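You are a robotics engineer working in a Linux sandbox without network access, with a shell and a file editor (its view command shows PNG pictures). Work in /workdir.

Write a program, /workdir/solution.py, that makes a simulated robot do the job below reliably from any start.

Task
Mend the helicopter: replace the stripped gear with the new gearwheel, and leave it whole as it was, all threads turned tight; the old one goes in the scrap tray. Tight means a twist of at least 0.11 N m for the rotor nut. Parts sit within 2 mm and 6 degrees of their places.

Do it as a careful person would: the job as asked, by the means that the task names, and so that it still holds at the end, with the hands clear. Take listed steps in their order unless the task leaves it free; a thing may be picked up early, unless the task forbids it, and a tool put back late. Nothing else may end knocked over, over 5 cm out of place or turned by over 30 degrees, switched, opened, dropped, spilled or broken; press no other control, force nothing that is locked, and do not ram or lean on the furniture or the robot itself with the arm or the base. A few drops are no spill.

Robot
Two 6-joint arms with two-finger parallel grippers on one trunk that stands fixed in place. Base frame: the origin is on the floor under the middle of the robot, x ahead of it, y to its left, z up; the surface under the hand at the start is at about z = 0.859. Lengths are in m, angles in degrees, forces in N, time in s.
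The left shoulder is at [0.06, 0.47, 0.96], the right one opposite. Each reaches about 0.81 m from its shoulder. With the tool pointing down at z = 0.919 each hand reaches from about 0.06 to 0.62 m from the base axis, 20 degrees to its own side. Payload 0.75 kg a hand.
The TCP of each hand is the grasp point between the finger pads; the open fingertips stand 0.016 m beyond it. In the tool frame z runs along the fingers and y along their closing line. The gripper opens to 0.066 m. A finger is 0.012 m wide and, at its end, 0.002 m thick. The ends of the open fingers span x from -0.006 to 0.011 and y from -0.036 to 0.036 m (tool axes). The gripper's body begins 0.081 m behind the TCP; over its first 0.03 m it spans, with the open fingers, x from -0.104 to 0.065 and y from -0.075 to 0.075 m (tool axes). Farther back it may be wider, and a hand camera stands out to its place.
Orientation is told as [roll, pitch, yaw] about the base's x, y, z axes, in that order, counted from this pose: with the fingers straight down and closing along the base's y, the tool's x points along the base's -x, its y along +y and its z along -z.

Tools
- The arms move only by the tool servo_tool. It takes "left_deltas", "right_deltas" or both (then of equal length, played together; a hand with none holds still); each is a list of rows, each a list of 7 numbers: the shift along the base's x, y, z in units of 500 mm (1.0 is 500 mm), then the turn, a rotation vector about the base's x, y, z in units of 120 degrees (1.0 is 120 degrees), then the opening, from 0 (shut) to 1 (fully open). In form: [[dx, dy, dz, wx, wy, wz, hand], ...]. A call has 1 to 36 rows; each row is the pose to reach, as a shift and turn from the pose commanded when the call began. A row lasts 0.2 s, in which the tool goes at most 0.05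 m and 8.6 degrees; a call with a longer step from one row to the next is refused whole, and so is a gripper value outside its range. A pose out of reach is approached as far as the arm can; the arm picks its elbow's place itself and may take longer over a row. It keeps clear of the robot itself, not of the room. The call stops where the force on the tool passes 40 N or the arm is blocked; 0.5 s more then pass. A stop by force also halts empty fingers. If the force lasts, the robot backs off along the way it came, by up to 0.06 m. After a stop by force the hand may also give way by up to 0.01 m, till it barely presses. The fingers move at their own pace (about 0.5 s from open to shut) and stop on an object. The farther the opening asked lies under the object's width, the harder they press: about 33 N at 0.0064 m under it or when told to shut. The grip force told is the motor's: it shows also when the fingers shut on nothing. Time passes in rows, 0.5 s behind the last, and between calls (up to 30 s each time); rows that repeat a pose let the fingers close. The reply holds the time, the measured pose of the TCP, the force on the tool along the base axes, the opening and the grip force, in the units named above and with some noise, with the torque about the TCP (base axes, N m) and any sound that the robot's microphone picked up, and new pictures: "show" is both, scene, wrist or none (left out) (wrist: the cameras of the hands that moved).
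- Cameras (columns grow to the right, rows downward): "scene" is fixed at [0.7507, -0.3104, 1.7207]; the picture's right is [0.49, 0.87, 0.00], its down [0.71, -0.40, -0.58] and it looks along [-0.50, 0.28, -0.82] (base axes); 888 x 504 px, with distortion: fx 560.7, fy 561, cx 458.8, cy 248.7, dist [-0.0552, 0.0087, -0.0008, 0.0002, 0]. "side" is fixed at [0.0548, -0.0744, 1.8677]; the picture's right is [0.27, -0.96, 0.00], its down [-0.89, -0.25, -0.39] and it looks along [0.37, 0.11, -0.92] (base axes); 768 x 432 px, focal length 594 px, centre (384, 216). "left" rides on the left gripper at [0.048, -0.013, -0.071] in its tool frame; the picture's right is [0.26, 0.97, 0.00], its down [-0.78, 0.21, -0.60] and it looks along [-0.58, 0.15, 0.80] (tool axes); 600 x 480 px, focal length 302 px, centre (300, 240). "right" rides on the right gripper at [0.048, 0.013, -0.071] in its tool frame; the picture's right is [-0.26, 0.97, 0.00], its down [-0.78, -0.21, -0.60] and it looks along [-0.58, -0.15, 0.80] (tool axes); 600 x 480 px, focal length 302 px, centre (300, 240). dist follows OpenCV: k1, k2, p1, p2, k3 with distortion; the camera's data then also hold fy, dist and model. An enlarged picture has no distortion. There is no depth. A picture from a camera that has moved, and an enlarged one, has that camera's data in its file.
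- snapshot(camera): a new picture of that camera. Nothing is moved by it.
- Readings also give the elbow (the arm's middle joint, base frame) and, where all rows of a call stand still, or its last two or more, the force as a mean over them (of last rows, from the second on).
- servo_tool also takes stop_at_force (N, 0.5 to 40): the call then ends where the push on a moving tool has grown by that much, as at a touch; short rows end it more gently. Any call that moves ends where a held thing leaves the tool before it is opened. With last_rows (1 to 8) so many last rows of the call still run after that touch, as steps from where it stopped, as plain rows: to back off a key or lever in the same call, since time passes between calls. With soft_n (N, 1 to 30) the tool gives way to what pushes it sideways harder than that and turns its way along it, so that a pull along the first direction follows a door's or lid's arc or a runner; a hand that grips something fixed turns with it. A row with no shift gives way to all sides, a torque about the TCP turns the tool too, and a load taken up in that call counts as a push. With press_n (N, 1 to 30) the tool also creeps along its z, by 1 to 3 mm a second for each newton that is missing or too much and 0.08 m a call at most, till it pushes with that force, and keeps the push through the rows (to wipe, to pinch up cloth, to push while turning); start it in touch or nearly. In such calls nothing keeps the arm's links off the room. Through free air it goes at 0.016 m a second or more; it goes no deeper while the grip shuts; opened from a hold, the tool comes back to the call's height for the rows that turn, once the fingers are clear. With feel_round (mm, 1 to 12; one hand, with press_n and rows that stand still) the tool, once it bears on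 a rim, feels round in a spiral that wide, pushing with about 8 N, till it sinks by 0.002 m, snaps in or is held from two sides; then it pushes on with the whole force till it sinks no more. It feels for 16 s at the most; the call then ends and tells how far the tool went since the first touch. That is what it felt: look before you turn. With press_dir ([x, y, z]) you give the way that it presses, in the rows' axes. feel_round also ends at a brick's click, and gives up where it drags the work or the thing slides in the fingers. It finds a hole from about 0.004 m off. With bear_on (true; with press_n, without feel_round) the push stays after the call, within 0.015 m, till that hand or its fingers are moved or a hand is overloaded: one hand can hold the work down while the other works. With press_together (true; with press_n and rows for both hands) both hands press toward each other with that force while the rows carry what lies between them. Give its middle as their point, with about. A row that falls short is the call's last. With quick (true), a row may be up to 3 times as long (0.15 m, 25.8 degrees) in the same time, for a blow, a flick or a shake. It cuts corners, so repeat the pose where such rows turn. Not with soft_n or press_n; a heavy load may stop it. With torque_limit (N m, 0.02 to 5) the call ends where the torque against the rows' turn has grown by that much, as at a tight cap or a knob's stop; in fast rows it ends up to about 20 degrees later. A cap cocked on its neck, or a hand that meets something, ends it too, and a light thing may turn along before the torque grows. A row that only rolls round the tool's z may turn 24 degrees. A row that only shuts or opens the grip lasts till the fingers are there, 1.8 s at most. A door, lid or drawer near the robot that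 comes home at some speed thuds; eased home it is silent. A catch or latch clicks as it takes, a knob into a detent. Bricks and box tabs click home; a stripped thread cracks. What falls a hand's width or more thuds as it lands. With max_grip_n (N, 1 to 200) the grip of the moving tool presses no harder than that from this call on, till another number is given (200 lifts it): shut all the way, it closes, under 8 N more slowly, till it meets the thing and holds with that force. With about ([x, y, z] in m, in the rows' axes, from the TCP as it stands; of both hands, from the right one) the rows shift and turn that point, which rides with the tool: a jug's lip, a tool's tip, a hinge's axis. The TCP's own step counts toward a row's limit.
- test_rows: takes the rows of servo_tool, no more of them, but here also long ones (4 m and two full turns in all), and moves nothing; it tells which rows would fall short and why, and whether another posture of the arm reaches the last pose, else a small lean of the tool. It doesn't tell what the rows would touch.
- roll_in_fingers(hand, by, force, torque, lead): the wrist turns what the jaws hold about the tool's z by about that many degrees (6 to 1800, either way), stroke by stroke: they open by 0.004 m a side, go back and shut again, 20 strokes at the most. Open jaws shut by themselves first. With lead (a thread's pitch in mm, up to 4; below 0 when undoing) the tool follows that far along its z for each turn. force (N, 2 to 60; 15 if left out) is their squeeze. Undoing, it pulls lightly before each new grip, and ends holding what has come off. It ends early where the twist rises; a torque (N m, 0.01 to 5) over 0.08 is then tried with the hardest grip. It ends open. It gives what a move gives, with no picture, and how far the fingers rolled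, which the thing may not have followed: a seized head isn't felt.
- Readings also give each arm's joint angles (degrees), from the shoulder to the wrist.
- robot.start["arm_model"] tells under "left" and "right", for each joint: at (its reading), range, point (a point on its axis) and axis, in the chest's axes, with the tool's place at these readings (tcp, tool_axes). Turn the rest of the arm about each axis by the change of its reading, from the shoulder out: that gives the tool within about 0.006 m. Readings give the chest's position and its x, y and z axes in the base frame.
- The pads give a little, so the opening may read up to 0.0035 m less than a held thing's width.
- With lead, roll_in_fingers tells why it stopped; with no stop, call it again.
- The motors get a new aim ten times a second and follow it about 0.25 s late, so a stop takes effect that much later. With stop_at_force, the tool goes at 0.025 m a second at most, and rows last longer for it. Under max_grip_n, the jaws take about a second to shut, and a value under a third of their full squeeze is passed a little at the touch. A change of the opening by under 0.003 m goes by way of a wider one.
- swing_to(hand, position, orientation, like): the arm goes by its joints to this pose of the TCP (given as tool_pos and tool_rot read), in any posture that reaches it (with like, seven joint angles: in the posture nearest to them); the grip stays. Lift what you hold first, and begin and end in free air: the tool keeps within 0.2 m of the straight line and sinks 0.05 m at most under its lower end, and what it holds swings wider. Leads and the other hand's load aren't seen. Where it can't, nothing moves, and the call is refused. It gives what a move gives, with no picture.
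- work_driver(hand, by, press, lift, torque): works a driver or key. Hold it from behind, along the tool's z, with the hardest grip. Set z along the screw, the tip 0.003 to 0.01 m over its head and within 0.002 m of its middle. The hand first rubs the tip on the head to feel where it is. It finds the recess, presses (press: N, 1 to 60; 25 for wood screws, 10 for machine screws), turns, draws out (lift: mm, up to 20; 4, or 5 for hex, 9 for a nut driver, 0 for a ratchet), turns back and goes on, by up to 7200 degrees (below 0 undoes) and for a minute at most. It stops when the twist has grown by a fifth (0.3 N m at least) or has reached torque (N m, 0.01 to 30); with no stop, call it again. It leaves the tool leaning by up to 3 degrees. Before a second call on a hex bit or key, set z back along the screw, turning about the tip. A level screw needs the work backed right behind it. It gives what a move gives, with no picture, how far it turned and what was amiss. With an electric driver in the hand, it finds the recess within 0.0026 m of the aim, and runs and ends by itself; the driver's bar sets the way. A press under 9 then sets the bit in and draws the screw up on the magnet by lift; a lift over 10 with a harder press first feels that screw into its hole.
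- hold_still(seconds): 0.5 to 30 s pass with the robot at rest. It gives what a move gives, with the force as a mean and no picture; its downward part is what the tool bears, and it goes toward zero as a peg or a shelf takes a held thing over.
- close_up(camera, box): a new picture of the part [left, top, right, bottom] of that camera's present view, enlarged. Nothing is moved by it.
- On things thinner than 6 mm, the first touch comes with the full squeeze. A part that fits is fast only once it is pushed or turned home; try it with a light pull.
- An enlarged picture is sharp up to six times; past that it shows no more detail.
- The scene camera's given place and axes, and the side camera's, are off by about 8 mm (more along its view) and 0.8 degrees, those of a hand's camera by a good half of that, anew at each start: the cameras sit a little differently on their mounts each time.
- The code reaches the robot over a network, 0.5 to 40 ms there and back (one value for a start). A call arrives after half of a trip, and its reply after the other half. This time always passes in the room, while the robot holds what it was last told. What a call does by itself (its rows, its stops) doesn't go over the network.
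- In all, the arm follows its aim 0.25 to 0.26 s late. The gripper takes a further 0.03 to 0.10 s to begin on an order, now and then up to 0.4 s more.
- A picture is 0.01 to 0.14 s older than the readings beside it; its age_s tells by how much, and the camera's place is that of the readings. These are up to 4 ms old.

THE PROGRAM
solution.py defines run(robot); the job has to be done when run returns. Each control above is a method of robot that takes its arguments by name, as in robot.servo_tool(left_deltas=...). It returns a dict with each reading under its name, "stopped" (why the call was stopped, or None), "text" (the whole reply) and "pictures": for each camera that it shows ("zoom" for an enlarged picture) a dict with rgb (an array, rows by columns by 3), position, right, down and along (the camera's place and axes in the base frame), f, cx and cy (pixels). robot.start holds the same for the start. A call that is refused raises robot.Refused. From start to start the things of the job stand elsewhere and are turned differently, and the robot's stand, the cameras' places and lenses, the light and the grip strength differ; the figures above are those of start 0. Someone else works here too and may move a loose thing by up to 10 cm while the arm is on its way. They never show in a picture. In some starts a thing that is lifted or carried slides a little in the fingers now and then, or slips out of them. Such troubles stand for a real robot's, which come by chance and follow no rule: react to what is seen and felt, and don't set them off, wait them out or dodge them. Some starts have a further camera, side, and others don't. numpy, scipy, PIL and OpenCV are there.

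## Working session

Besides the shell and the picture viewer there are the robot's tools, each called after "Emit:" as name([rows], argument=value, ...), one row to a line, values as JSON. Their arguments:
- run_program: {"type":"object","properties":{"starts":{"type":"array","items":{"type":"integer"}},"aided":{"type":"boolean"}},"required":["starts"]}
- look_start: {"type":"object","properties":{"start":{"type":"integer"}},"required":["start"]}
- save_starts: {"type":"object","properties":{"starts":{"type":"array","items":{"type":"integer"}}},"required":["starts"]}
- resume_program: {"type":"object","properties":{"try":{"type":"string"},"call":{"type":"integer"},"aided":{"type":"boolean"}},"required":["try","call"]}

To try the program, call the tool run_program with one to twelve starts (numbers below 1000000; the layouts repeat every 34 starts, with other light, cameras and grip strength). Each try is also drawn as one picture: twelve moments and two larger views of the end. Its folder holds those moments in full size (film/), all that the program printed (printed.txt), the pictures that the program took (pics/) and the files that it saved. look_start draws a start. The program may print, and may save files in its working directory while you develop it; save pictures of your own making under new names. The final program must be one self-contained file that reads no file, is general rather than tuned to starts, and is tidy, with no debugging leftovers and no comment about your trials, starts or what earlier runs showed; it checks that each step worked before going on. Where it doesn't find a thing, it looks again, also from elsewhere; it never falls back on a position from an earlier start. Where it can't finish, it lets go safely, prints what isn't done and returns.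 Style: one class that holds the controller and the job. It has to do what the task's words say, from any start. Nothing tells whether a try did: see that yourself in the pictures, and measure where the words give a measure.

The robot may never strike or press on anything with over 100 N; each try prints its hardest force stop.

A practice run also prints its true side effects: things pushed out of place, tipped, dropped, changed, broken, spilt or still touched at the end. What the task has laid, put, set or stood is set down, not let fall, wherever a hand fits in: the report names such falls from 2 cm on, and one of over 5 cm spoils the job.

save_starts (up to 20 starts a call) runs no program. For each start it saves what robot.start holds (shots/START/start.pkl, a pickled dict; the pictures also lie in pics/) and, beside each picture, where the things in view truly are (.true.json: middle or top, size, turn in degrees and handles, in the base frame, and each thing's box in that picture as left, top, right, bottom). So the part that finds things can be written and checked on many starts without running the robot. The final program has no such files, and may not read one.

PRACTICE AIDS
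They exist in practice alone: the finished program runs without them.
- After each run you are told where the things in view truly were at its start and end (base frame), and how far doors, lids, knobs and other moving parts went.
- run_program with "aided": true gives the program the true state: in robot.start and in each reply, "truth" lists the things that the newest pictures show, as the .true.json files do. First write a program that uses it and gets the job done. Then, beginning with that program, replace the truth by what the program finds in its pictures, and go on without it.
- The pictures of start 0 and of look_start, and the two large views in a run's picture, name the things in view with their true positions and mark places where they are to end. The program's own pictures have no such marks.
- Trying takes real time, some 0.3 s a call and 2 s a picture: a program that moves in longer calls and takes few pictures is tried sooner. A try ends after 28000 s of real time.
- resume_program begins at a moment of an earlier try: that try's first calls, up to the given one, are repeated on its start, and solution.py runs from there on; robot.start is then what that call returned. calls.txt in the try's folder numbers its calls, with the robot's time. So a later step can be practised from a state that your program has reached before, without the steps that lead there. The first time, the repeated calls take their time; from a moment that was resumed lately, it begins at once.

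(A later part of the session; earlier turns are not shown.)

```bash
cd /workdir; cat src/h_handling.py
```

```text
    # ------------------------------------------------------------ handling parts

    def surroundings(self, *ignored):
        """Points on all known things but the ignored ones, and under them, for the hand comes from above."""
        names = [name for name in THINGS if name in self.nodes and name not in ignored]
        points = np.vstack([np.zeros(3)] + [carry(self.pose(name), self.things[name].bulk) for name in names])
        layers = [points] + [points[points[:, 2] > self.bench + drop] - (0, 0, drop) for drop in (30, 60, 90)]
        if self.pose(ignored[0])[2, 3] < self.bench - 8:
            board = MAP_LOW + np.argwhere(self.bare[::2, ::2])[:, ::-1] * 2 * MAP_GRAIN
            layers.append(np.insert(board, 2, self.bench, axis=1))
        return np.vstack(layers)

    def overhang(self, name):
        """The shift that brings a loose part out from under other things, so that it can be lifted."""
        points = carry(self.pose(name), self.things[name].bulk)
        under = np.any([hidden(self.things[other].shape, carry(inv(self.pose(other)), points), ZENITH, -1)
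                        for other in ("helicopter", "rotor head") if other != name], axis=0)
        if self.nodes[name].parent or not under.any():
            return np.zeros(3)
        way = unit((self.pose(name)[:3, 3] - points[under].mean(0)) * (1, 1, 0))
        return way * ((points[under] @ way).max() - (points @ way).min() + 6)

    def merit(self, side, pose, width, obstacles):
        """How well a tool pose suits: room for jaws opened to a width, reach to spare and an easy wrist."""
        arm = self.arms[side]
        spare, roll = headroom(arm, pose), abs(wrist_roll(arm, pose))
        if spare < 20 or roll > 155 or overbend(arm, raised(pose, 35)).any():
            return -1e3
        room = room_for_hand(carry(inv(pose), obstacles), width)
        if room < -3:
            return -1e3
        short = max(0.0, self.bench + CRUISE + 12 - pose[2, 3] - spare)
        return room + 3 * min(room - 8, 0) - 0.12 * short - 0.03 * roll

    def grip_pose(self, name, degrees, lean):
        """The tool's pose on a part; degrees count from the heading of a square part."""
        about, pose = self.things[name], self.pose(name)
        height = about.grip + 6 * np.sin(np.radians(abs(lean)))
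        degrees += heading(pose) if about.square else 0
        tip = FINGERTIP * (name != "nut" or lean != 0, 1, 1)  # the nut is held on the wrist's own axis
        return pointing_down(pose[:3, 3] + (0, 0, height), degrees, lean) @ frame(-tip)

    def choose_grip(self, side, name, stretching=False):
        """The best heading and lean for the hand, if any; a stretching hand leans to reach farther."""
        about, mounted = self.things[name], self.nodes[name].parent == "helicopter"
        obstacles = self.surroundings(*(self.group("helicopter") if mounted else [name]))
        whim = 0 if mounted else 4 * max(self.mishaps - 2, 0)  # a grip that keeps failing gives way to others
        turns = range(-90, 270, 60 if about.period == 120 else 180) if about.square else range(0, 360, 10)
        stretching |= (side, name) == ("left", "old gear")  # it has to go to the middle of the bench
        leans = about.leans if not stretching else (18,) if mounted else (18, 30)

        def worth(grip):
            odd = about.square and grip[0] != -90
            merit = self.merit(side, self.grip_pose(name, *grip), about.across + GAPE, obstacles)
            return merit - 0.2 * grip[1] - 8 * odd + whim * self.random.normal()

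        grip = max(((degrees, lean) for degrees in turns for lean in leans), key=worth)
        return grip if worth(grip) > -500 else None

    def approach(self, side, name, goal, shut=False):
        """Bring the fingers to a part; goal gives the tool's pose from the latest estimate."""
        def look_again(mm):
            planned = goal()
            self.look(side, name)
            if (norm(gap(goal(), planned).reshape(2, 3), axis=1) > (mm, np.radians(15))).any():
                raise InterruptedError(f"the {name} does not lie as it did")

        self.set_jaws(side, 0 if shut else self.things[name].across + GAPE)
        back = goal()[:3, 2] * (-180, -180, 0)  # from there a leaning hand's camera has the part in view
        self.travel(side, frame(back) @ goal())
        look_again(25)
        self.glide(side, self.cruising(side, goal()), raised(goal(), 16), pace=8)
        look_again(9)
        self.glide(side, goal(), pace=1.5)
        self.settle(side, goal())

    def close_on(self, side, name, newtons, width=0):
        self.bear(side, 0)
        self.set_jaws(side, width, max_grip_n=newtons)
        if abs(self.arms[side].width + 1 - self.things[name].across) > 4:
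            raise InterruptedError(f"the fingers missed the {name}")
        if self.nodes[name].parent and self.fingertip_height(self.pose(side)) < self.things[name].seat:
            raise InterruptedError(f"the fingers reach below the {name}")

    def take_hold(self, side, name):
        """From now on a part goes with the hand, in the middle between the pads."""
        hold = inv(self.pose(side)) @ self.pose(name)
        hold[1, 3] = 0
        self.place(name, side, hold, spread((1, 0.3, 1), 1.5))

    def reach_for(self, side, name, stretching=False):
        grip = self.choose_grip(side, name, stretching)
        if not grip:
            raise RuntimeError(f"the {name} is out of reach")
        self.approach(side, name, lambda: self.grip_pose(name, *grip))

    def pick(self, side, name, stretching=False):
        """Grip a part and draw it off the mast, or lift it from the bench."""
        self.reach_for(side, name, stretching)
        mounted = self.nodes[name].parent == "helicopter"
        if mounted:  # should the part slip, fully shut jaws would seize the mast and lift the helicopter
            self.close_on(side, name, GRIP, self.things[name].across - SQUEEZE)
        else:
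            self.close_on(side, name, LIGHT_GRIP)
        start = frame(self.overhang(name)) @ self.pose(side)
        self.take_hold(side, name)
        rise = (MAST_TOP + 8 if mounted else 30) - self.on_mast(name)[2, 3]
        self.glide(side, raised(start, 8), pace=2, free=False)
        self.glide(side, raised(start, min(rise, headroom(self.arms[side], start))), pace=5, free=False)
        self.set_jaws(side, 0, max_grip_n=LIGHT_GRIP)
        self.look(side, "helicopter" if mounted else None, closely=True)

    def ways_out(self, name):
        """Ways to drag a part into the open: their worth, the hand, its pose on the part's top and the shift."""
        pose, room, obstacles = self.pose(name), self.room_map(name), self.surroundings(name)
        tops = carry(pose, self.things[name].top)
        for shift in ring(0, 55, 24).points:
            top = tops[(tops @ shift).argmax()]
            u, v = np.clip((pose[:2, 3] + shift[:2] - MAP_LOW) / MAP_GRAIN, 0, MAP_SIZE - 1).astype(int)
            for side, degrees, lean in product(SIDES, range(0, 360, 30), (10, 25)):
                touch = pointing_down(top, degrees, lean) @ frame(-FINGER_HEEL)
                merit = min(self.merit(side, hand, 0, obstacles) for hand in (touch, frame(shift) @ touch))
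                yield merit + min(room[v, u], 45), side, touch, shift

    def drag_clear(self, name):
        """Drag a part that no hand can get at into the open, with the shut fingertips pressed on its top."""
        worth, side, touch, shift = max(self.ways_out(name), key=lambda way: way[0])
        start = self.pose(name)
        if worth < -500:
            return self.suppose(name, start)
        self.employ(side)
        self.approach(side, name, lambda: frame(self.pose(name)[:3, 3] - start[:3, 3]) @ raised(touch, 5), shut=True)
        pressed = raised(self.pose(side), -10)
        self.suppose(name, frame(shift) @ start)
        self.glide(side, pressed, frame(shift) @ pressed, pace=2, free=False)
        self.glide(side, raised(self.pose(side), 20), pace=4)

    def holding(self, name, pose):
        """The tool's pose that puts a held part at a pose."""
        return pose @ inv(self.nodes[name].pose)

    def room_map(self, name):
        """How far each cell of the bench is from its edge and from other things."""
        bare = self.bare.astype(np.uint8)
        for other in THINGS:
            if other in self.nodes and other != name:
                for body in self.things[other].shape.solids:
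                    cells = (carry(self.pose(other), body.corners)[:, :2] - MAP_LOW) / MAP_GRAIN
                    cv2.fillConvexPoly(bare, cv2.convexHull(cells.round().astype(np.int32)), 0)
        return cv2.distanceTransform(np.pad(bare, 1), cv2.DIST_L2, 5)[1:-1, 1:-1] * MAP_GRAIN

    def reaches(self, side, place):
        arm = self.arms[side]
        return headroom(arm, pointing_down(place, azimuth(arm, place), 20)) > 70

    def choose_spot(self, side, name, shared=False, tipping=False):
        """A free place for a held part: one that both hands reach, or else one well back from the edge.

        For tipping, the hand needs room to lean far to both sides.
        """
        about, mast = self.things[name], self.pose("helicopter")
        room, obstacles = self.room_map(name), self.surroundings(name)
        if name == "nut":  # it is picked up again with the rotor head back on the mast
            head = self.things["rotor head"]
            obstacles = np.vstack([obstacles, carry(raised(mast, head.seat), head.bulk)])
        cells = np.argwhere(room[::3, ::3] > 10)[:, ::-1] * 3
        places = MAP_LOW + cells * MAP_GRAIN
        radii = {hand: norm(places - arm.shoulder[:2], axis=1) for hand, arm in self.arms.items()}
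        if shared:
            cost = 0.25 * np.maximum(*radii.values())
        else:
            cost = (0.08 * norm(places - mast[:2, 3], axis=1) + 0.5 * np.maximum(radii[side] - 490, 0)
                    + 0.6 * np.maximum(self.front_edge() + 130 - places[:, 0], 0))
        ground = about.bulk
        if tipping:
            ground = np.array(list(product((-40, 0, 40), range(-150, 151, 15), [0])))
        options = []
        for degrees in heading(mast) + np.arange(0, 360, 90 if about.square else 30):
            covered = np.round(carry(upright(degrees=degrees), ground)[:, :2] / MAP_GRAIN)
            u, v = np.clip(cells[:, None] + np.unique(covered.astype(int), axis=0), 0, MAP_SIZE - 1).T
            margin = room[v, u].min(0)
            worth = np.minimum(margin, 14 if shared else 36) - cost - 1e3 * (margin < 5)
            for k in np.argsort(-worth)[:150:2]:
                spot = upright((*places[k], self.bench), degrees)
                hand, grip = self.holding(name, spot), raised(spot, about.grip + FINGERTIP[2])[:3, 3]
                later = ([pointing_down(grip, degrees - 90, lean) for lean in TIPPING] if tipping
                         else [pointing_down(grip, heading(hand))] * (not shared))
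                if not shared or self.reaches(OTHER[side], spot[:3, 3]):
                    merit = min(self.merit(side, pose, about.across + GAPE, obstacles) for pose in [hand, *later])
                    options.append((worth[k] + merit, spot))
        worth, spot = max(options, key=lambda option: option[0], default=(-1e3, None))
        if worth < -500:
            raise RuntimeError(f"there is no free place for the {name}")
        return spot

    def set_down(self, side, name, spot, rim=0):
        self.travel(side, self.holding(name, spot))
        self.lower(side, name, spot, rim)

    def lower(self, side, name, spot, rim=0):
        """Lower a held part past any rim until it or the fingertips touch down, let go, and see that it stays."""
        self.glide(side, self.holding(name, raised(spot, rim + 14)))
        self.look(side)
        floor = spot[2, 3]
        stilts = max(0, floor - carry(self.holding(name, spot), FINGERTIP)[2])
        self.glide(side, self.holding(name, raised(spot, stilts - 3)), pace=1.5, free=False)
        if self.pose(name)[2, 3] > floor + stilts + 4 + self.mishaps:
            cell = (spot[:2, 3] - MAP_LOW) / MAP_GRAIN
            self.bare[np.hypot(*(np.indices(self.bare.shape)[::-1].T - cell).T) < 6] = False
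            raise InterruptedError(f"something is in the way of the {name}")
        self.bear(side, 0)
        self.stand(name, self.pose(name), 1.5, 3, floor - self.bench)
        self.let_go(side, name)
        self.look(side, name)

    def right_nut(self):
        """Tip a held nut that had fallen over back onto its foot, a quarter turn with each grip."""
        spot = self.choose_spot("left", "nut", tipping=True)
        self.set_down("left", "nut", spot)
        for about in NUTS[self.things["nut"].quarters:0:-1]:
            degrees, after = heading(spot) * (not about.square) - 90, NUTS[about.quarters - 1]
            self.approach("left", "nut", lambda: self.grip_pose("nut", degrees, TIPPING[0]))
            self.close_on("left", "nut", LIGHT_GRIP)
            foot = upright(self.pose("nut")[:3, 3], heading(self.pose("left")) + 90)
            self.things["nut"], self.nodes["nut"].pose = after, foot @ tipped(90, after.middle, about.middle)
            self.take_hold("left", "nut")
            self.glide("left", raised(self.pose("left"), 30), pace=4, free=False)
            self.lower("left", "nut", spot @ tipped(90 + TIPPING[0] - TIPPING[1], after.middle, after.middle))

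    def let_go(self, side, name):
        self.set_jaws(side, self.things[name].across + GAPE)
        self.glide(side, raised(self.pose(side), min(35, headroom(self.arms[side], self.pose(side)))), pace=6)

    def easiest_turn(self, side, name, pose, obstacles):
        """Of the headings at which a held part looks the same, the one that suits the hand."""
        about = self.things[name]
        return max(range(0, 360, about.period), key=lambda degrees: (
            self.merit(side, self.holding(name, pose @ upright(degrees=degrees)), about.across + GAPE, obstacles)
            - 20 * (about.square and degrees != 0)))

    def over_mast(self, name, height, degrees, aside=(0, 0)):
        """The tool's pose that puts a held part at a height on the mast."""
        return self.holding(name, self.pose("helicopter") @ upright((*aside, height), degrees))

    def line_up(self, name, degrees, aside):
        self.look("left", "helicopter", closely=True)
        self.settle("left", self.over_mast(name, MAST_TOP + 5, degrees, aside), within=0.8, level=3)
        self.set_jaws("left", 0, max_grip_n=GRIP)

    def sinks_to(self, name, height, degrees, aside=(0, 0)):
        """Press a held part lightly down the mast; returns whether it got to the height."""
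        self.glide("left", self.over_mast(name, height - 4, degrees, aside), pace=1.2, free=False)
        return self.on_mast(name)[2, 3] < height + 1.5

    def slide_on(self, name, degrees):
        """Put the part that the left hand holds over the mast and carry it down to its seat."""
        seat = self.things[name].seat
        self.travel("left", self.over_mast(name, MAST_TOP + 6, degrees))
        for aside in ASIDES:
            self.line_up(name, degrees, aside)
            if self.sinks_to(name, MAST_TOP - 5, degrees, aside):
                break
            self.glide("left", self.over_mast(name, MAST_TOP + 9, degrees), pace=4, free=False)
        else:
            raise InterruptedError(f"the {name} did not find the mast")
        for aside in ASIDES * 2:
            if self.sinks_to(name, THREAD_FOOT - 5, degrees, aside):
                break
            self.glide("left", self.over_mast(name, THREAD_FOOT + 5, degrees), pace=2, free=False)
        else:
            raise InterruptedError(f"the {name} catches on the thread")
        self.glide("left", self.over_mast(name, seat + 16, degrees), pace=3, free=False)
        self.look("left", "helicopter")
        for spin in (0, 1.2, -1.2, 2.5, -2.5, 4, -4):
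            self.glide("left", self.over_mast(name, seat + 13, degrees + spin), pace=2, free=False)
            if self.sinks_to(name, seat + 0.5, degrees + spin):
                return
        raise InterruptedError(f"the {name} did not go down to its seat")

    # ------------------------------------------------------------ turning the nut

    def nut_pose(self, roll):
        """The tool's pose on the nut, the wrist's axis along the mast and the fingers clear of the head."""
        pose = self.grip_pose("nut", azimuth(self.arms["left"], self.pose("nut")[:3, 3]) + roll, 0)
        return raised(pose, max(0, THREAD_TOP - self.fingertip_height(pose)))

    def fingertip_height(self, pose):
        return carry(inv(self.pose("helicopter")) @ pose, FINGERTIP)[2]

    def grip_nut(self, roll):
        self.approach("left", "nut", lambda: self.nut_pose(roll))
        self.close_on("left", "nut", FIRM_GRIP)

    def regrip_nut(self, roll):
        self.set_jaws("left", self.things["nut"].across + 11)
        if self.fingertip_height(self.pose("left")) < THREAD_TOP - 2:
            self.glide("left", raised(self.pose("left"), 5), pace=2)
        self.roll("left", roll - wrist_roll(self.arms["left"], self.pose("left")))
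        self.loosen("rotor head", spread(0, (0, 0, 2)))
        self.look("left", "nut")
        self.settle("left", self.nut_pose(roll))
        self.close_on("left", "nut", FIRM_GRIP)

    def turn_nut(self, degrees, **options):
        """Roll the gripped nut along its thread, and note the wrist's twist where it tightens."""
        turns = degrees / 360
        height = self.on_mast("nut")[2, 3] + turns * (THREAD_TOP - THREAD_FOOT) / THREAD_TURNS
        self.thread("nut", np.clip(height, THREAD_FOOT, THREAD_TOP))
        self.nut_turns += turns
        self.roll("left", degrees, **options)
        if degrees < 0:
            self.twists.append(self.reply["left_wrist_torque"][2])

    def stroke(self, degrees):
        """One long turn, leaning on the nut and nudging the helicopter back to where it stood."""
        drift = gap(self.pose("helicopter"), self.home)[:2]
        if norm(drift) > 6:
            self.glide("left", frame((*unit(drift) * -2.0, 0)) @ self.pose("left"), pace=1, free=False)
        self.bear("left", 4)
        self.turn_nut(degrees, torque_limit=JAM if self.nut_turns > 0.5 else 5)
        self.bear("left", 0)

    def height_of_held_nut(self):
        view = self.photograph("left")
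        if not self.confirm(view, "helicopter"):
            return np.nan
        self.look_closely(view, "nut", self.group("helicopter"))
        return self.on_mast("nut")[2, 3]

    def comes_off(self):
        """Pull lightly on the gripped nut; if it leaves the mast, the hand keeps it."""
        start, height = self.pose("left"), self.on_mast("nut")[2, 3]
        self.take_hold("left", "nut")
        before = self.height_of_held_nut()
        self.glide("left", raised(start, 8), pace=2, free=False)
        self.loosen("helicopter", spread((1, 1, 2), 0))
        rise = self.height_of_held_nut() - before
        self.stand("helicopter", self.pose("helicopter"), 1, 1)
        if rise > 3:
            self.nut_turns = THREAD_TURNS
            return True
        self.thread("nut", height)
        self.glide("left", start, pace=2, free=False)
        if np.isnan(rise):
            raise InterruptedError("the helicopter does not show under the nut")
        return False

    def dragged(self, degrees):
        """Whether the helicopter has turned with the nut, away from a heading."""
        self.loosen("helicopter", spread(0, (0, 0, 4)))
        self.look("left", "helicopter")
        return wrap(degrees - heading(self.pose("helicopter"))) > 2.5

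    def creep(self, newtons):
        """Turn the nut on in short steps, leaning on it; once it resists, returns the twist beyond friction."""
        arm, start, reached = self.arms["left"], heading(self.pose("helicopter")), None
        self.bear("left", newtons)
        while (reached is None and wrist_roll(arm, self.pose("left")) > -STROKE / 2
               and self.fingertip_height(self.pose("left")) > THREAD_FOOT + 1):
            self.turn_nut(-6)
            felt = np.mean(self.twists[-2:]) - np.median(self.twists)
            if felt > 1.7 * TIGHT or ((felt > TIGHT / 2 or len(self.twists) % 4 == 0) and self.dragged(start)):
                reached = felt
        self.bear("left", 0)
        return reached
```

```bash
cd /workdir; cat src/i_job.py
```

```text
    # ------------------------------------------------------------ the job

    def calibrate(self, side):
        """Learn the errors of an arm's readings from several views of the helicopter."""
        self.distrust(side)
        for swerve in SWERVES:
            self.travel(side, self.viewpoint(side, "helicopter", swerve))
            if self.sight_fingers(side) > 0.4:
                break
            self.distrust(side)
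        self.find("helicopter")
        if not all(self.shows("helicopter", swerve) for swerve in SWERVES[::-2]):
            raise InterruptedError("the views of the helicopter disagree")
        self.calibrated.add(side)

    def employ(self, side):
        """Let this hand work while the other rests."""
        if side != self.working:
            self.rest(self.working)
            self.working = side
        if side not in self.calibrated:
            self.calibrate(side)

    def get_ready(self):
        for side in ("right", "left"):
            self.rest(side)
        views = [make_view(self.robot.start["pictures"]["scene"], "scene camera"), self.photograph("scene")]
        for name in ("helicopter", "new gear", "scrap tray"):
            self.stand(name, np.eye(4), 0, 0)
            if name == "helicopter":
                for part in STACK:
                    self.thread(part, self.things[part].seat)
            self.stand(name, self.overview(views, name)[0], 15, 3)
        self.calibrate("left")
        self.home, self.bench = self.pose("helicopter"), self.pose("helicopter")[2, 3]
        for view in self.sweep("left"):
            self.chart(view)
        self.find("new gear")

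    def undo_nut(self):
        """Turn the nut until it comes off; the hand keeps it."""
        if self.nodes["nut"].parent != "helicopter":
            return
        self.grip_nut(-STROKE / 2)
        while self.nut_turns < THREAD_TURNS or not self.comes_off():
            if self.nut_turns > 3 * THREAD_TURNS:
                raise RuntimeError("the nut does not come off")
            if wrist_roll(self.arms["left"], self.pose("left")) > 0:
                self.regrip_nut(-STROKE / 2)
            self.stroke(STROKE)
        self.set_jaws("left", 0, max_grip_n=LIGHT_GRIP)

    def put_aside(self, side, shared=False):
        name = self.load(side)
        self.set_down(side, name, self.choose_spot(side, name, shared))

    def fetch(self, side, name, shared):
        """Stretch for a part and lay it nearer to this hand or, if shared, to the other."""
        self.employ(side)
        if not self.load(side):
            self.pick(side, name, stretching=True)
        self.put_aside(side, shared)

    def within_grip(self, side, name, stretching=False):
        if self.nodes[name].parent in SIDES:
            return self.load(side) == name
        return bool(self.choose_grip(side, name) or self.choose_grip(side, name, stretching))

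    def uncover(self, name):
        """Lay aside all that sits over a part on the mast."""
        for other in STACK[::-1]:
            together = self.nodes[name].parent == self.nodes[other].parent == "helicopter"
            if together and self.things[other].seat > self.things[name].seat:
                self.lay_aside(other)

    def clear_way_to(self, name):
        """Do something about a part that no hand can grip; the step then has to begin anew."""
        if self.nodes[name].parent:
            raise RuntimeError(f"the {name} is out of reach")
        if name == "nut" and self.nodes["rotor head"].parent:
            self.lay_aside("rotor head")
        else:
            self.drag_clear(name)
        raise InterruptedError(f"the {name} could not be gripped where it lay")

    def have(self, side, name):
        """Get a part into a hand; one that has fallen is found, uncovered and fetched as needed."""
        if self.load(side) not in (None, name):
            self.put_aside(side)
        self.uncover(name)
        if name == "nut":
            self.undo_nut()
        if self.lost(name):
            self.find(name)
        if not any(self.within_grip(hand, name, stretching=True) for hand in SIDES):
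            self.clear_way_to(name)
        if not self.within_grip(side, name, stretching=True):
            self.fetch(OTHER[side], name, shared=True)
        if not self.within_grip(side, name):
            self.fetch(side, name, shared=False)
        self.employ(side)
        if not self.load(side):
            self.pick(side, name)

    def lay_aside(self, name):
        self.have("left", name)
        self.put_aside("left", shared=name == "old gear")

    def scrap_old_gear(self):
        """The held gear hides the tray, so the empty hand looks at it before and after."""
        if self.load(self.working):
            self.put_aside(self.working, shared=self.working == "left")
        self.employ("right")
        self.find("scrap tray")
        self.have("right", "old gear")
        floor = raised(self.pose("scrap tray"), TRAY_FLOOR)
        degrees = self.easiest_turn("right", "old gear", floor, self.surroundings("old gear", "scrap tray"))
        self.set_down("right", "old gear", floor @ upright(degrees=degrees), rim=22)
        self.find("scrap tray")
        if np.abs(carry(inv(self.pose("scrap tray")), self.pose("old gear")[:3, 3])[:2]).max() > 25:
            raise InterruptedError("the old gear is not in the tray")

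    def mount(self, name):
        about = self.things[name]
        self.have("left", name)
        degrees = self.easiest_turn("left", name, raised(self.pose("helicopter"), about.seat), np.zeros((1, 3)))
        self.slide_on(name, degrees)
        self.bear("left", 0)
        self.thread(name, about.seat, heading(self.on_mast(name)))
        self.loosen(name, spread((0, 0, 1.5), (0, 0, 2)))
        self.let_go("left", name)
        self.look("left", name, closely=True)
        if not self.seated(name):
            raise InterruptedError(f"the {name} does not sit right")

    def seated(self, name):
        about, pose = self.things[name], self.on_mast(name)
        turned = abs(wrap(heading(pose), about.period)) if about.square else 0
        return self.nodes[name].parent == "helicopter" and abs(pose[2, 3] - about.seat) < 2.3 and turned < 4

    def displaced(self):
        """Whether the work has dragged the helicopter well out of its place, or out of easy reach."""
        change, middle = inv(self.home) @ self.pose("helicopter"), np.array([0, -80, 0])
        away = [norm((pose[:3, 3] - self.arms["left"].shoulder)[:2]) for pose in (self.pose("helicopter"), self.home)]
        return (abs(heading(change)) > 14 or norm(carry(change, middle) - middle) > 28
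                or away[0] > max(525, away[1] + 4))

    def straighten(self):
        """Slide a displaced helicopter back by its bridge."""
        if self.displaced():
            if self.load("left"):
                self.put_aside("left")
            self.uncover("bridge")
            self.reach_for("left", "bridge")
            self.close_on("left", "bridge", FIRM_GRIP)
            hand = inv(self.pose("helicopter")) @ self.pose("left")
            nearer = 6 * unit((self.arms["left"].shoulder - self.home[:3, 3]) * (1, 1, 0))
            self.glide("left", frame(nearer) @ self.home @ hand, pace=4, free=False)
            self.bear("left", 0)
            self.stand("helicopter", self.pose("left") @ inv(hand), 4, 5)
            self.let_go("left", "bridge")
            self.look("left", "helicopter")

    def ready_for_nut(self):
        return all(map(self.seated, UNDER_NUT)) and not self.displaced()

    def have_nut_ready(self):
        """Get the nut upright and square into the left hand, with all in order under its place."""
        for _ in range(8):
            self.have("left", "nut")
            hold = self.nodes["nut"].pose
            if self.things["nut"].quarters:
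                self.right_nut()
            elif not self.ready_for_nut():
                self.straighten()
                for name in UNDER_NUT:
                    if not self.seated(name):
                        self.mount(name)
            elif tilt(hold) < 174 or abs(hold[0, 3]) > 4.5:
                self.put_aside("left")
            else:
                return
        raise RuntimeError("the nut cannot be made ready")

    def set_nut_on(self, aside):
        """Lower the nut onto the mast; returns whether it is seen to sit over the tip."""
        self.have_nut_ready()
        degrees = STROKE / 2 - wrist_roll(self.arms["left"], self.over_mast("nut", THREAD_TOP, 0))
        self.travel("left", self.over_mast("nut", MAST_TOP + 6, degrees))
        self.line_up("nut", degrees, aside)
        self.sinks_to("nut", THREAD_TOP, degrees, aside)
        self.look("left", "helicopter", closely=True)
        pose = self.on_mast("nut")
        return pose[2, 3] < THREAD_TOP + 1.8 and norm(pose[:2, 3]) < 2 and tilt(pose) < 6

    def start_nut(self):
        """Set the nut on the mast and turn it until the thread holds it."""
        for aside in ASIDES:
            if self.nodes["nut"].parent == "helicopter":
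                self.grip_nut(STROKE / 2)
            elif self.set_nut_on(aside):
                self.thread("nut", THREAD_TOP)
                self.nut_turns = THREAD_TURNS
            else:
                continue
            self.stroke(-STROKE)
            if not self.comes_off():
                if self.ready_for_nut():
                    return
                self.undo_nut()
        raise RuntimeError("the nut does not take the thread")

    def tighten_nut(self):
        """Run the nut down, and turn it on until the wrist feels well over the twist that is asked."""
        newtons = 9
        self.grip_nut(STROKE / 2)
        while self.nut_turns > -4 and newtons < 16:
            if self.nut_turns > 1.6 and self.on_mast("nut")[2, 3] > THREAD_FOOT + 1:
                self.stroke(-STROKE)
            else:
                reached = self.creep(newtons)
                if reached is not None and reached > 1.3 * TIGHT:
                    print(f"The nut is tight at about {reached:.2f} N m.")
                    return self.let_go("left", "nut")
                newtons += 3 * (reached is not None)
            self.regrip_nut(STROKE / 2)
        raise RuntimeError("the nut does not get tight")

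    def inspect(self):
        self.find("helicopter")
        for name in STACK[1:]:
            self.loosen(name, spread((0, 0, 0.5), (0, 0, 2)))
        self.look("left", "nut", closely=True)
        for name in (*UNDER_NUT, "nut"):
            if not self.seated(name):
                raise RuntimeError(f"the {name} does not sit right")

    def unload(self, side):
        name = self.load(side)
        if name and self.round_mast(name):
            self.sinks_to(name, THREAD_TOP if name == "nut" else self.things[name].seat, heading(self.on_mast(name)))
            self.release(name)
            self.let_go(side, name)
        elif name:
            self.put_aside(side)

    def withdraw(self):
        """Put down what the hands hold, and take them clear."""
        for side in SIDES:
            for step in (self.unload, self.rest):
                try:
                    self.attempt(step, side)
                except (RuntimeError, self.robot.Refused) as trouble:
                    print(f"The {side} hand is not clear: {trouble}.")

    def attempt(self, step, *arguments):
        """Do a step, and begin it anew after a mishap."""
        for self.mishaps in range(10):
            try:
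                self.open_empty_hands()
                return step(*arguments)
            except InterruptedError as mishap:
                print(f"Trying again: {mishap}.")
        raise RuntimeError("it went wrong again and again")

    def steps(self):
        return [
            ("find the helicopter and the new gear", self.get_ready),
            ("undo the nut", self.undo_nut),
            *((f"lay the {name} aside", self.lay_aside, name) for name in STACK[::-1]),
            ("put the old gear in the scrap tray", self.scrap_old_gear),
            *((f"mount the {name}", self.mount, name) for name in UNDER_NUT[:2]),
            ("see that the helicopter stands in its place", self.straighten),
            *((f"mount the {name}", self.mount, name) for name in UNDER_NUT[2:]),
            ("start the nut", self.start_nut),
            ("tighten the nut", self.tighten_nut),
            ("see that all parts sit right", self.inspect)]

    def repair(self):
        steps = self.steps()
        try:
            while steps:
                self.attempt(*steps[0][1:])
                del steps[0]
            print("The helicopter is mended.")
        except (RuntimeError, self.robot.Refused) as trouble:
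            print(f"Stopped: {trouble}. Not done: {'; '.join(step[0] for step in steps)}.")
        self.withdraw()


def run(robot):
    Mechanic(robot).repair()
```

```bash
cd /workdir; cat src/f_finding.py; sed -n 140,175p runs/043_start255/trace.txt
```

```text
    # ------------------------------------------------------------ finding

    def overhead(self, view, low, size, grain, height):
        """The view's tones on a level grid above the bench, and where it covers the grid."""
        xs, ys = np.meshgrid(*(low[k] + grain * np.arange(size[k]) for k in (0, 1)))
        seen = carry(inv(self.pose(view.camera)), np.dstack([xs, ys, 0 * xs + self.bench + height]))
        pixels = np.clip(project(view, seen), -10, 2000)
        return sample(view.tones, pixels), sample(view.open, pixels, cv2.BORDER_CONSTANT) > 0

    def blank_others(self, view, name):
        """Close a view to the search for a thing wherever it shows other known things."""
        view.open[:] = 1
        for other in set(self.nodes) & set(self.things) - set(self.group(name)):
            into = inv(self.pose(view.camera)) @ self.pose(other)
            for corners in (carry(into, body.corners) for body in self.things[other].shape.solids):
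                if corners[:, 2].min() > 5 and not self.lost(other):
                    cv2.fillConvexPoly(view.open, cv2.convexHull(project(view, corners).astype(np.int32)), 0)
        view.open = cv2.erode(view.open, np.ones((9, 9)))

    def template(self, name):
        """Edges of a thing and its parts as seen from above, and the points that show colours."""
        marks, poses = [], {n: inv(self.pose(name)) @ self.pose(n) for n in self.group(name)}
        for part, pose in poses.items():
            shape = self.things[part].shape
            points = carry(pose, outline(shape, ZENITH))
            normals = np.cross(shape.along @ pose[:3, :3].T, [0, 0, 1])
            good = norm(normals, axis=1) > 0.7
            for other, place in poses.items():
                good &= ~hidden(self.things[other].shape, carry(inv(place), points), ZENITH, 0.35)
            marks += [(point, normal, None) for point, normal in zip(points[good], normals[good])]
        marks = [marks[k] for k in self.random.permutation(len(marks))[:140]]
        for part, pose in poses.items():
            marks += [(point, np.zeros(3), self.things[part].colour) for point in carry(pose, self.things[part].paint)]
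        return marks

    def front_edge(self):
        return MAP_LOW[0] + MAP_GRAIN * self.bare.any(0).argmax()

    def scan(self, view, name, middle, reach, count=3):
        """Score, pose and model for likely places of a thing within reach (x, y) of the middle."""
        self.blank_others(view, name)
        found, believed = [], self.things[name]
        for about in NUTS[:2] if name == "nut" else [believed]:
            self.things[name] = about
            for depth in DEPTHS if name in PARTS and self.bare.any() else [0]:
                found += [(score, pose, about)
                          for score, pose in self.scan_level(view, name, middle, reach, -depth, count)
                          if not depth or pose[0, 3] < self.front_edge() + 30]
        self.things[name] = believed
        return sorted(found, key=lambda hit: -hit[0])[:count + 1]

    def scan_level(self, view, name, middle, reach, height, count):
        marks = self.template(name)
        radius = max(norm(point[:2]) for point, _, _ in marks)
        grain = 3.0 if radius > 100 else 1.5
        pad, size = int(radius / grain) + 2, (2 * np.broadcast_to(reach, 2) / grain).astype(int)
        low = np.asarray(middle[:2]) - reach
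        half = self.things[name].period / 2
        headings = heading(self.pose(name)) + np.arange(-half, half, np.degrees(2.5 * grain / radius))
        scores = np.zeros((len(headings), size[1], size[0]), np.float32)
        paints = sum(colour is not None for _, _, colour in marks)
        for level in {round(point[2] / 5) for point, _, _ in marks}:
            points, normals, colours = zip(*(mark for mark in marks if round(mark[0][2] / 5) == level))
            tones, covered = self.overhead(
                view, low - pad * grain, size + 2 * pad, grain, height + np.mean(points, 0)[2])
            edges = edge_maps(tones, 1) * covered / (len(marks) - paints)
            tints = {colour: tint(tones, colour) * covered * (0.3 / paints) for colour in colours if colour}
            for score, degrees in zip(scores, headings):
                pose = upright(degrees=degrees)
                spots = np.round(carry(pose, points)[:, :2] / grain).astype(int) + pad
                for (u, v), layer, colour in zip(spots, direction(carry(pose, normals)), colours):
                    score += (tints[colour] if colour else edges[layer])[v:v + size[1], u:u + size[0]]
        best, found = scores.max(0), []
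        for _ in range(count):
            v, u = np.unravel_index(best.argmax(), best.shape)
            place = (*(low + grain * np.array([u, v])), self.bench + height)
            found.append((best[v, u], upright(place, headings[scores[:, v, u].argmax()])))
            cv2.circle(best, (int(u), int(v)), int(25 / grain), -1, -1)
        return found

    def trials(self, view, name, reach):
        """Fit a thing to a view in ever bolder ways; yields how well it shows after each."""
        names, memory, parent = self.group(name), self.remember(), self.nodes[name].parent
        slack = {None: spread((1, 1, 0.03), (0.01, 0.01, 1)),
                 "helicopter": spread((0, 0, 0.5), (0, 0, 1.5))}.get(parent, spread(0.35, 0.7))
        self.loosen(name, slack)
        self.fit([view], names)
        yield self.match(view, names)
        self.recall(memory)
        self.loosen(name, 6 * slack)
        yield self.lock(view, names)
        self.recall(memory)
        if parent == "helicopter" or "rotor head" in names:
            spinning = name if parent else "rotor head"
            self.sight_heading(view, spinning)
            self.loosen(spinning, spread(0, (0, 0, 10)))
            self.lock(view, [spinning])
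            self.loosen(name, slack)
            self.fit([view], names)
            yield self.match(view, names)
            self.recall(memory)
        hits = self.scan(view, name, self.pose(name)[:, 3], reach) if reach else []
        level = [(pose, about, 0) for _, pose, about in hits if self.vacant(name, pose)]
        askew = [(pose, about, 8) for pose, about, _ in [(self.pose(name), self.things[name], 0)] + level[:2]]
        for pose, self.things[name], lean in level + askew * (name in PARTS and not parent):
            self.suppose(name, pose)
            self.loosen(name, spread((0, 0, lean), (lean, lean, 0)))
            yield self.lock(view, names) - 0.005 * lean
            self.recall(memory)

    def vacant(self, name, pose):
        """Whether no other known thing stands where this one seems to be."""
        return all(norm(self.pose(other)[:2, 3] - pose[:2, 3]) > 25 for other in THINGS
                   if other in self.nodes and self.nodes[other].parent is None
                   and other != name and "scrap tray" not in (name, other))

    def confirm(self, view, name, reach=0, least=0.33):
        """Refine a thing's pose from a view; where it doesn't show, nothing changes."""
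        kept = memory = self.remember()
        bar = min(least, 0.27)  # right where the thing is expected, less proof will do
        for score in self.trials(view, name, reach):
            if score > bar and self.coloured(view, name):
                bar, kept = score + 0.04, self.remember()
                if score > 0.47:
                    break
            bar = max(bar, least)
        self.recall(kept)
        if kept is memory:
            return False
        if name == "swashplate":
            self.sight_heading(view, name)
        if name == "nut" and self.nodes[name].parent != "helicopter" and not self.things[name].square:
            self.sight_boss(view)
        return True

    def viewpoint(self, side, name, swerve):
        """A tool pose, swerve degrees round the shoulder, from which the camera faces a thing."""
        arm, target = self.arms[side], self.pose(name)[:3, 3]
        radius = min(norm((target - arm.shoulder)[:2]) - (30 if name in PARTS else 45), 480)
        x, y, _ = arm.shoulder + polar(radius, azimuth(arm, target) + swerve)
        return pointing_down((x, y, self.bench + 215), np.degrees(np.arctan2(target[1] - y, target[0] - x)))

    def survey(self, side, pose):
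        """A view from a pose, with the fingers wide apart if they are empty."""
        self.travel(side, pose)
        if self.arms[side].opening < 1 and not self.load(side):
            self.set_jaws(side, 66)
        return self.photograph(side)

    def sweep(self, side):
        """Views of the whole bench that a hand can reach."""
        arm = self.arms[side]
        for aside in (-440, -410, -280, -140, 0, 140, 280, 410, 440):
            place = (min(330, arm.shoulder[0] + np.sqrt(480 ** 2 - aside ** 2)), arm.shoulder[1] + aside)
            if -350 < place[1] < 800:
                degrees = aside / (20 if abs(aside) < 440 else 7)
                yield self.survey(side, pointing_down((*place, self.bench + 235), degrees))

    def overview(self, views, name):
        """Likely places of a thing in views from the scene camera, the best first."""
        hits = [hit for view in views for hit in self.scan(view, name, (380, 200), np.array([280, 720]))]
        return [pose for _, pose, _ in sorted(hits, key=lambda hit: -hit[0])]

    def leads(self, name):
        """Places where a lost thing may be: from the scene camera, then from sweeps of the bench."""
        if self.load(self.working):  # the search leads out over the bench's edge
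            self.put_aside(self.working)
        self.rest(self.working)
        yield from self.overview([self.photograph("scene")], name)
        for side in SIDES if name in PARTS else [self.working]:
            if name in PARTS:
                self.employ(side)
            hits = [hit for view in self.sweep(side)
                    for hit in self.scan(view, name, self.pose(side)[:2, 3] + (120, 0), 180, 1)]
            yield from (pose for score, pose, _ in sorted(hits, key=lambda hit: -hit[0])[:4] if score > 0.5)

    def shows(self, name, swerve, reach=0):
        return self.confirm(self.survey(self.working, self.viewpoint(self.working, name, swerve)), name, reach)

    def visit(self, name):
        """Whether a thing shows from two sides near where it is believed to be."""
        distances = {side: norm((self.pose(name)[:3, 3] - arm.shoulder)[:2]) for side, arm in self.arms.items()}
        if min(distances.values()) < 200 or (name == "scrap tray" and distances[self.working] > 720):
            return False
        if name in PARTS:
            self.employ(min(SIDES, key=lambda side: distances[side] - 150 * (side == self.working)))
        return any(self.shows(name, first, reach=140)
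                   and any(self.shows(name, second) for second in SWERVES if second != first) for first in SWERVES)

    def find(self, name):
        """Look for a thing on the bench where it is believed to be, then everywhere."""
        self.open_empty_hands()
        if self.visit(name):
            return
        for pose in self.leads(name):
            if self.vacant(name, pose):
                self.suppose(name, pose)
                if self.visit(name):
                    return
        raise RuntimeError(f"the {name} is nowhere to be seen")

    def look(self, side, name=None, closely=False):
        """Refine the poses of a thing and of what the hand holds; a thing that has gone is sought."""
        view, load = self.photograph(side), self.load(side)
        base = name and (self.nodes[name].parent or name)
        if load:
            self.confirm(view, load, least=0.2)
        if base and not self.confirm(view, base):
            before = self.pose(base)
            self.find(base)
            if base == "helicopter" and not self.mishaps and norm(gap(self.pose(base), before)[:2]) > 25:
                self.home = self.pose(base)  # someone has put it elsewhere
            raise InterruptedError(f"the {base} was not where it had been")
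        if base != name and not self.confirm(view, name, least=0.2):
            self.suppose(name, self.pose(name))
            self.find(name)
            raise InterruptedError(f"the {name} was not on the mast")
        if closely:
            self.look_closely(view, load or name, (self.group(base) if base else []) + self.group(side)[1:])

    def look_closely(self, view, middle, names):
        self.fit([self.enlarge(view, carry(self.pose(middle), (0, 0, 8)), 2.2)], names)

    def chart(self, view):
        """Note where a view shows bare bench."""
        tones, covered = self.overhead(view, MAP_LOW, MAP_SIZE, MAP_GRAIN, 0)
        slope = norm(np.dstack([cv2.Sobel(tones, -1, 1, 0), cv2.Sobel(tones, -1, 0, 1)]), axis=2) / 8
        plain = covered & (slope < 0.045) & (tones[..., 0] > -0.9) & (tint(tones, "plain") > 0.2)
        plain = cv2.morphologyEx(plain.astype(np.uint8), cv2.MORPH_OPEN, np.ones((3, 3)))
        count, patches = cv2.connectedComponents(plain, connectivity=4)
        if count > 1:
            known = np.flatnonzero(np.bincount(patches[self.bare], minlength=count)[1:] > 150)
            self.bare |= np.isin(patches - 1, [*known, np.bincount(patches.ravel())[1:].argmax()])
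265   see#60 scrap tray in None True [0.67] [ 409.7 -113.2  868.1] h -1.6 t 0.0 [0.413, -0.115, 0.881] -90.0 0
265 grip ('right', 'old gear', False) (10, 20)
268   see#61 old gear in None True [0.05, 0.57] [363.1  11.2 868.2] h -6.1 t 0.0 [0.366, 0.009, 0.876] -95.0 0
270   see#62 old gear in None True [0.49] [362.1  11.5 868.4] h -6.0 t 0.0 [0.366, 0.009, 0.876] -95.0 0
271   settle 0 [ 0.2  0.3 -0.8]
273   shut tip [ -77.33 -258.35   13.19] yaw 9.9 tilt 19.9 F [-0.3, 1.9, 1.3] Tz -0.06 w 18.8 g 5.8 
274   push miss [-0.5  1.1  0. ] foot [ -78.1 -257.2    8.5] h -3.8 tip [ -77.96 -257.22   21.19] yaw 10.4 tilt 19.7 F [1.0, 0.4, -4.1] Tz 0.02 w 18.4 g 3.9 
275   push miss [-1.3 -0.5  0.5] foot [ -78.8 -258.8   30.5] h -3.8 tip [ -78.68 -258.84   43.2 ] yaw 10.4 tilt 19.6 F [0.7, 0.6, -4.5] Tz -0.06 w 18.4 g 3.9 
277   see#63 old gear in right True [0.36, 0.39] [ 6.7  0.2 27.7] h 19.9 t 159.6 [0.366, 0.01, 0.907] -101.0 0
281   see#65 old gear in right True [0.42, 0.42] [ 6.7  0.  27.7] h 20.9 t 160.2 [0.415, -0.062, 0.915] -31.0 0
282   push miss [ 3.1  8.5 21.1] foot [ -22.7 -319.1   22. ] h 60.4 tip [ -22.97 -320.12   34.25] yaw 80.8 tilt 22.4 F [0.2, 0.4, 17.0] Tz -0.12 w 18.5 g 4.2 
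282 MISHAP scrap_old_gear  something is in the way of the old gear
282 spot ('right', 'old gear', False) [  -7. -561.] -2
285   see#66 old gear in right True [0.13, 0.43] [ 6.8  0.1 24.5] h 20.6 t 156.7 [0.429, -0.293, 0.894] -91.0 4
286   push miss [ 1.8 -0.8 -0.8] foot [  -5.  -561.9   -3.8] h -0.1 tip [  -4.84 -561.92    5.53] yaw 20.3 tilt 23.4 F [-0.1, 0.3, 2.7] Tz -0.05 w 18.4 g 3.6 
288 TEXT ['heard: thud']
290   see#67 old gear in None False [0.05, 0.06, 0.06] [ 424.5 -293.2  868.1] h -1.9 t 0.0 [0.448, -0.269, 0.008] -31.0 180
293   see#68 old gear in None False [0.02, 0.11, 0.21, 0.21, 0.11, 0.09, 0.1, 0.18] [ 424.5 -293.2  868.1] h -1.9 t 0.0 [0.448, -0.269, 0.008] -31.0 180
295   see#69 old gear in None False [0.02, 0.12, 0.15, 0.1, 0.07, 0.2, 0.19, 0.07] [ 424.5 -293.2  868.1] h -1.9 t 0.0 [0.448, -0.269, 0.008] -31.0 180
298   see#70 old gear in None False [0.02, 0.1, 0.12, 0.09, 0.11, 0.07, 0.1, 0.06] [ 424.5 -293.2  868.1] h -1.9 t 0.0 [0.448, -0.269, 0.008] -31.0 180
304   see#72 old gear in None False [0.13, 0.21, 0.23, 0.16, 0.29, 0.18, 0.22, 0.16] [632.5  81.5 868.1] h 8.8 t 0.0 [0.448, -0.269, 0.008] -31.0 180
306   see#73 old gear in None False [0.07, 0.19, 0.21, 0.19, 0.2, 0.18, 0.18, 0.2] [632.5  81.5 868.1] h 8.8 t 0.0 [0.448, -0.269, 0.008] -31.0 180
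308   see#74 old gear in None False [0.13, 0.22, 0.24, 0.17, 0.29, 0.17, 0.18, 0.15] [632.5  81.5 868.1] h 8.8 t 0.0 [0.448, -0.269, 0.008] -31.0 180
310   see#75 old gear in None False [0.12, 0.18, 0.16, 0.2, 0.15, 0.17, 0.17, 0.21] [656.5 -40.  868.1] h -11.6 t 0.0 [0.448, -0.269, 0.008] -31.0 180
312   see#76 old gear in None False [0.12, 0.19, 0.15, 0.22, 0.16, 0.19, 0.17, 0.25] [656.5 -40.  868.1] h -11.6 t 0.0 [0.448, -0.269, 0.008] -31.0 180
314   see#77 old gear in None False [0.13, 0.17, 0.19, 0.21, 0.16, 0.15, 0.16, 0.15] [656.5 -40.  868.1] h -11.6 t 0.0 [0.448, -0.269, 0.008] -31.0 180
318   see#78 old gear in None False [0.08, 0.17, 0.18, 0.27, 0.16, 0.14, 0.14, 0.27] [644.5 255.5 868.1] h -31.9 t 0.0 [0.448, -0.269, 0.008] -31.0 180
320   see#79 old gear in None False [0.16, 0.16, 0.16, 0.22, 0.13, 0.16, 0.15, 0.27] [644.5 255.5 868.1] h -31.9 t 0.0 [0.448, -0.269, 0.008] -31.0 180
322   see#80 old gear in None False [0.14, 0.15, 0.16, 0.15, 0.16, 0.16, 0.17, 0.17] [644.5 255.5 868.1] h -31.9 t 0.0 [0.448, -0.269, 0.008] -31.0 180
339   see#88 old gear in None False [0.14, 0.21, 0.22, 0.16, 0.3, 0.2, 0.21, 0.15] [628.5  95.8 868.1] h -7.7 t 0.0 [0.448, -0.269, 0.008] -31.0 180
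341   see#89 old gear in None False [0.17, 0.2, 0.2, 0.16, 0.27, 0.19, 0.18, 0.15] [628.5  95.8 868.1] h -7.7 t 0.0 [0.448, -0.269, 0.008] -31.0 180
343   see#90 old gear in None False [0.2, 0.21, 0.2, 0.27, 0.26, 0.17, 0.17, 0.3] [628.5  95.8 868.1] h -7.7 t 0.0 [0.448, -0.269, 0.008] -31.0 180
352 MISHAP scrap_old_gear  the old gear is nowhere to be seen
352 STEP unload left t=658
352 STEP rest left t=658
353 STEP unload right t=660
```

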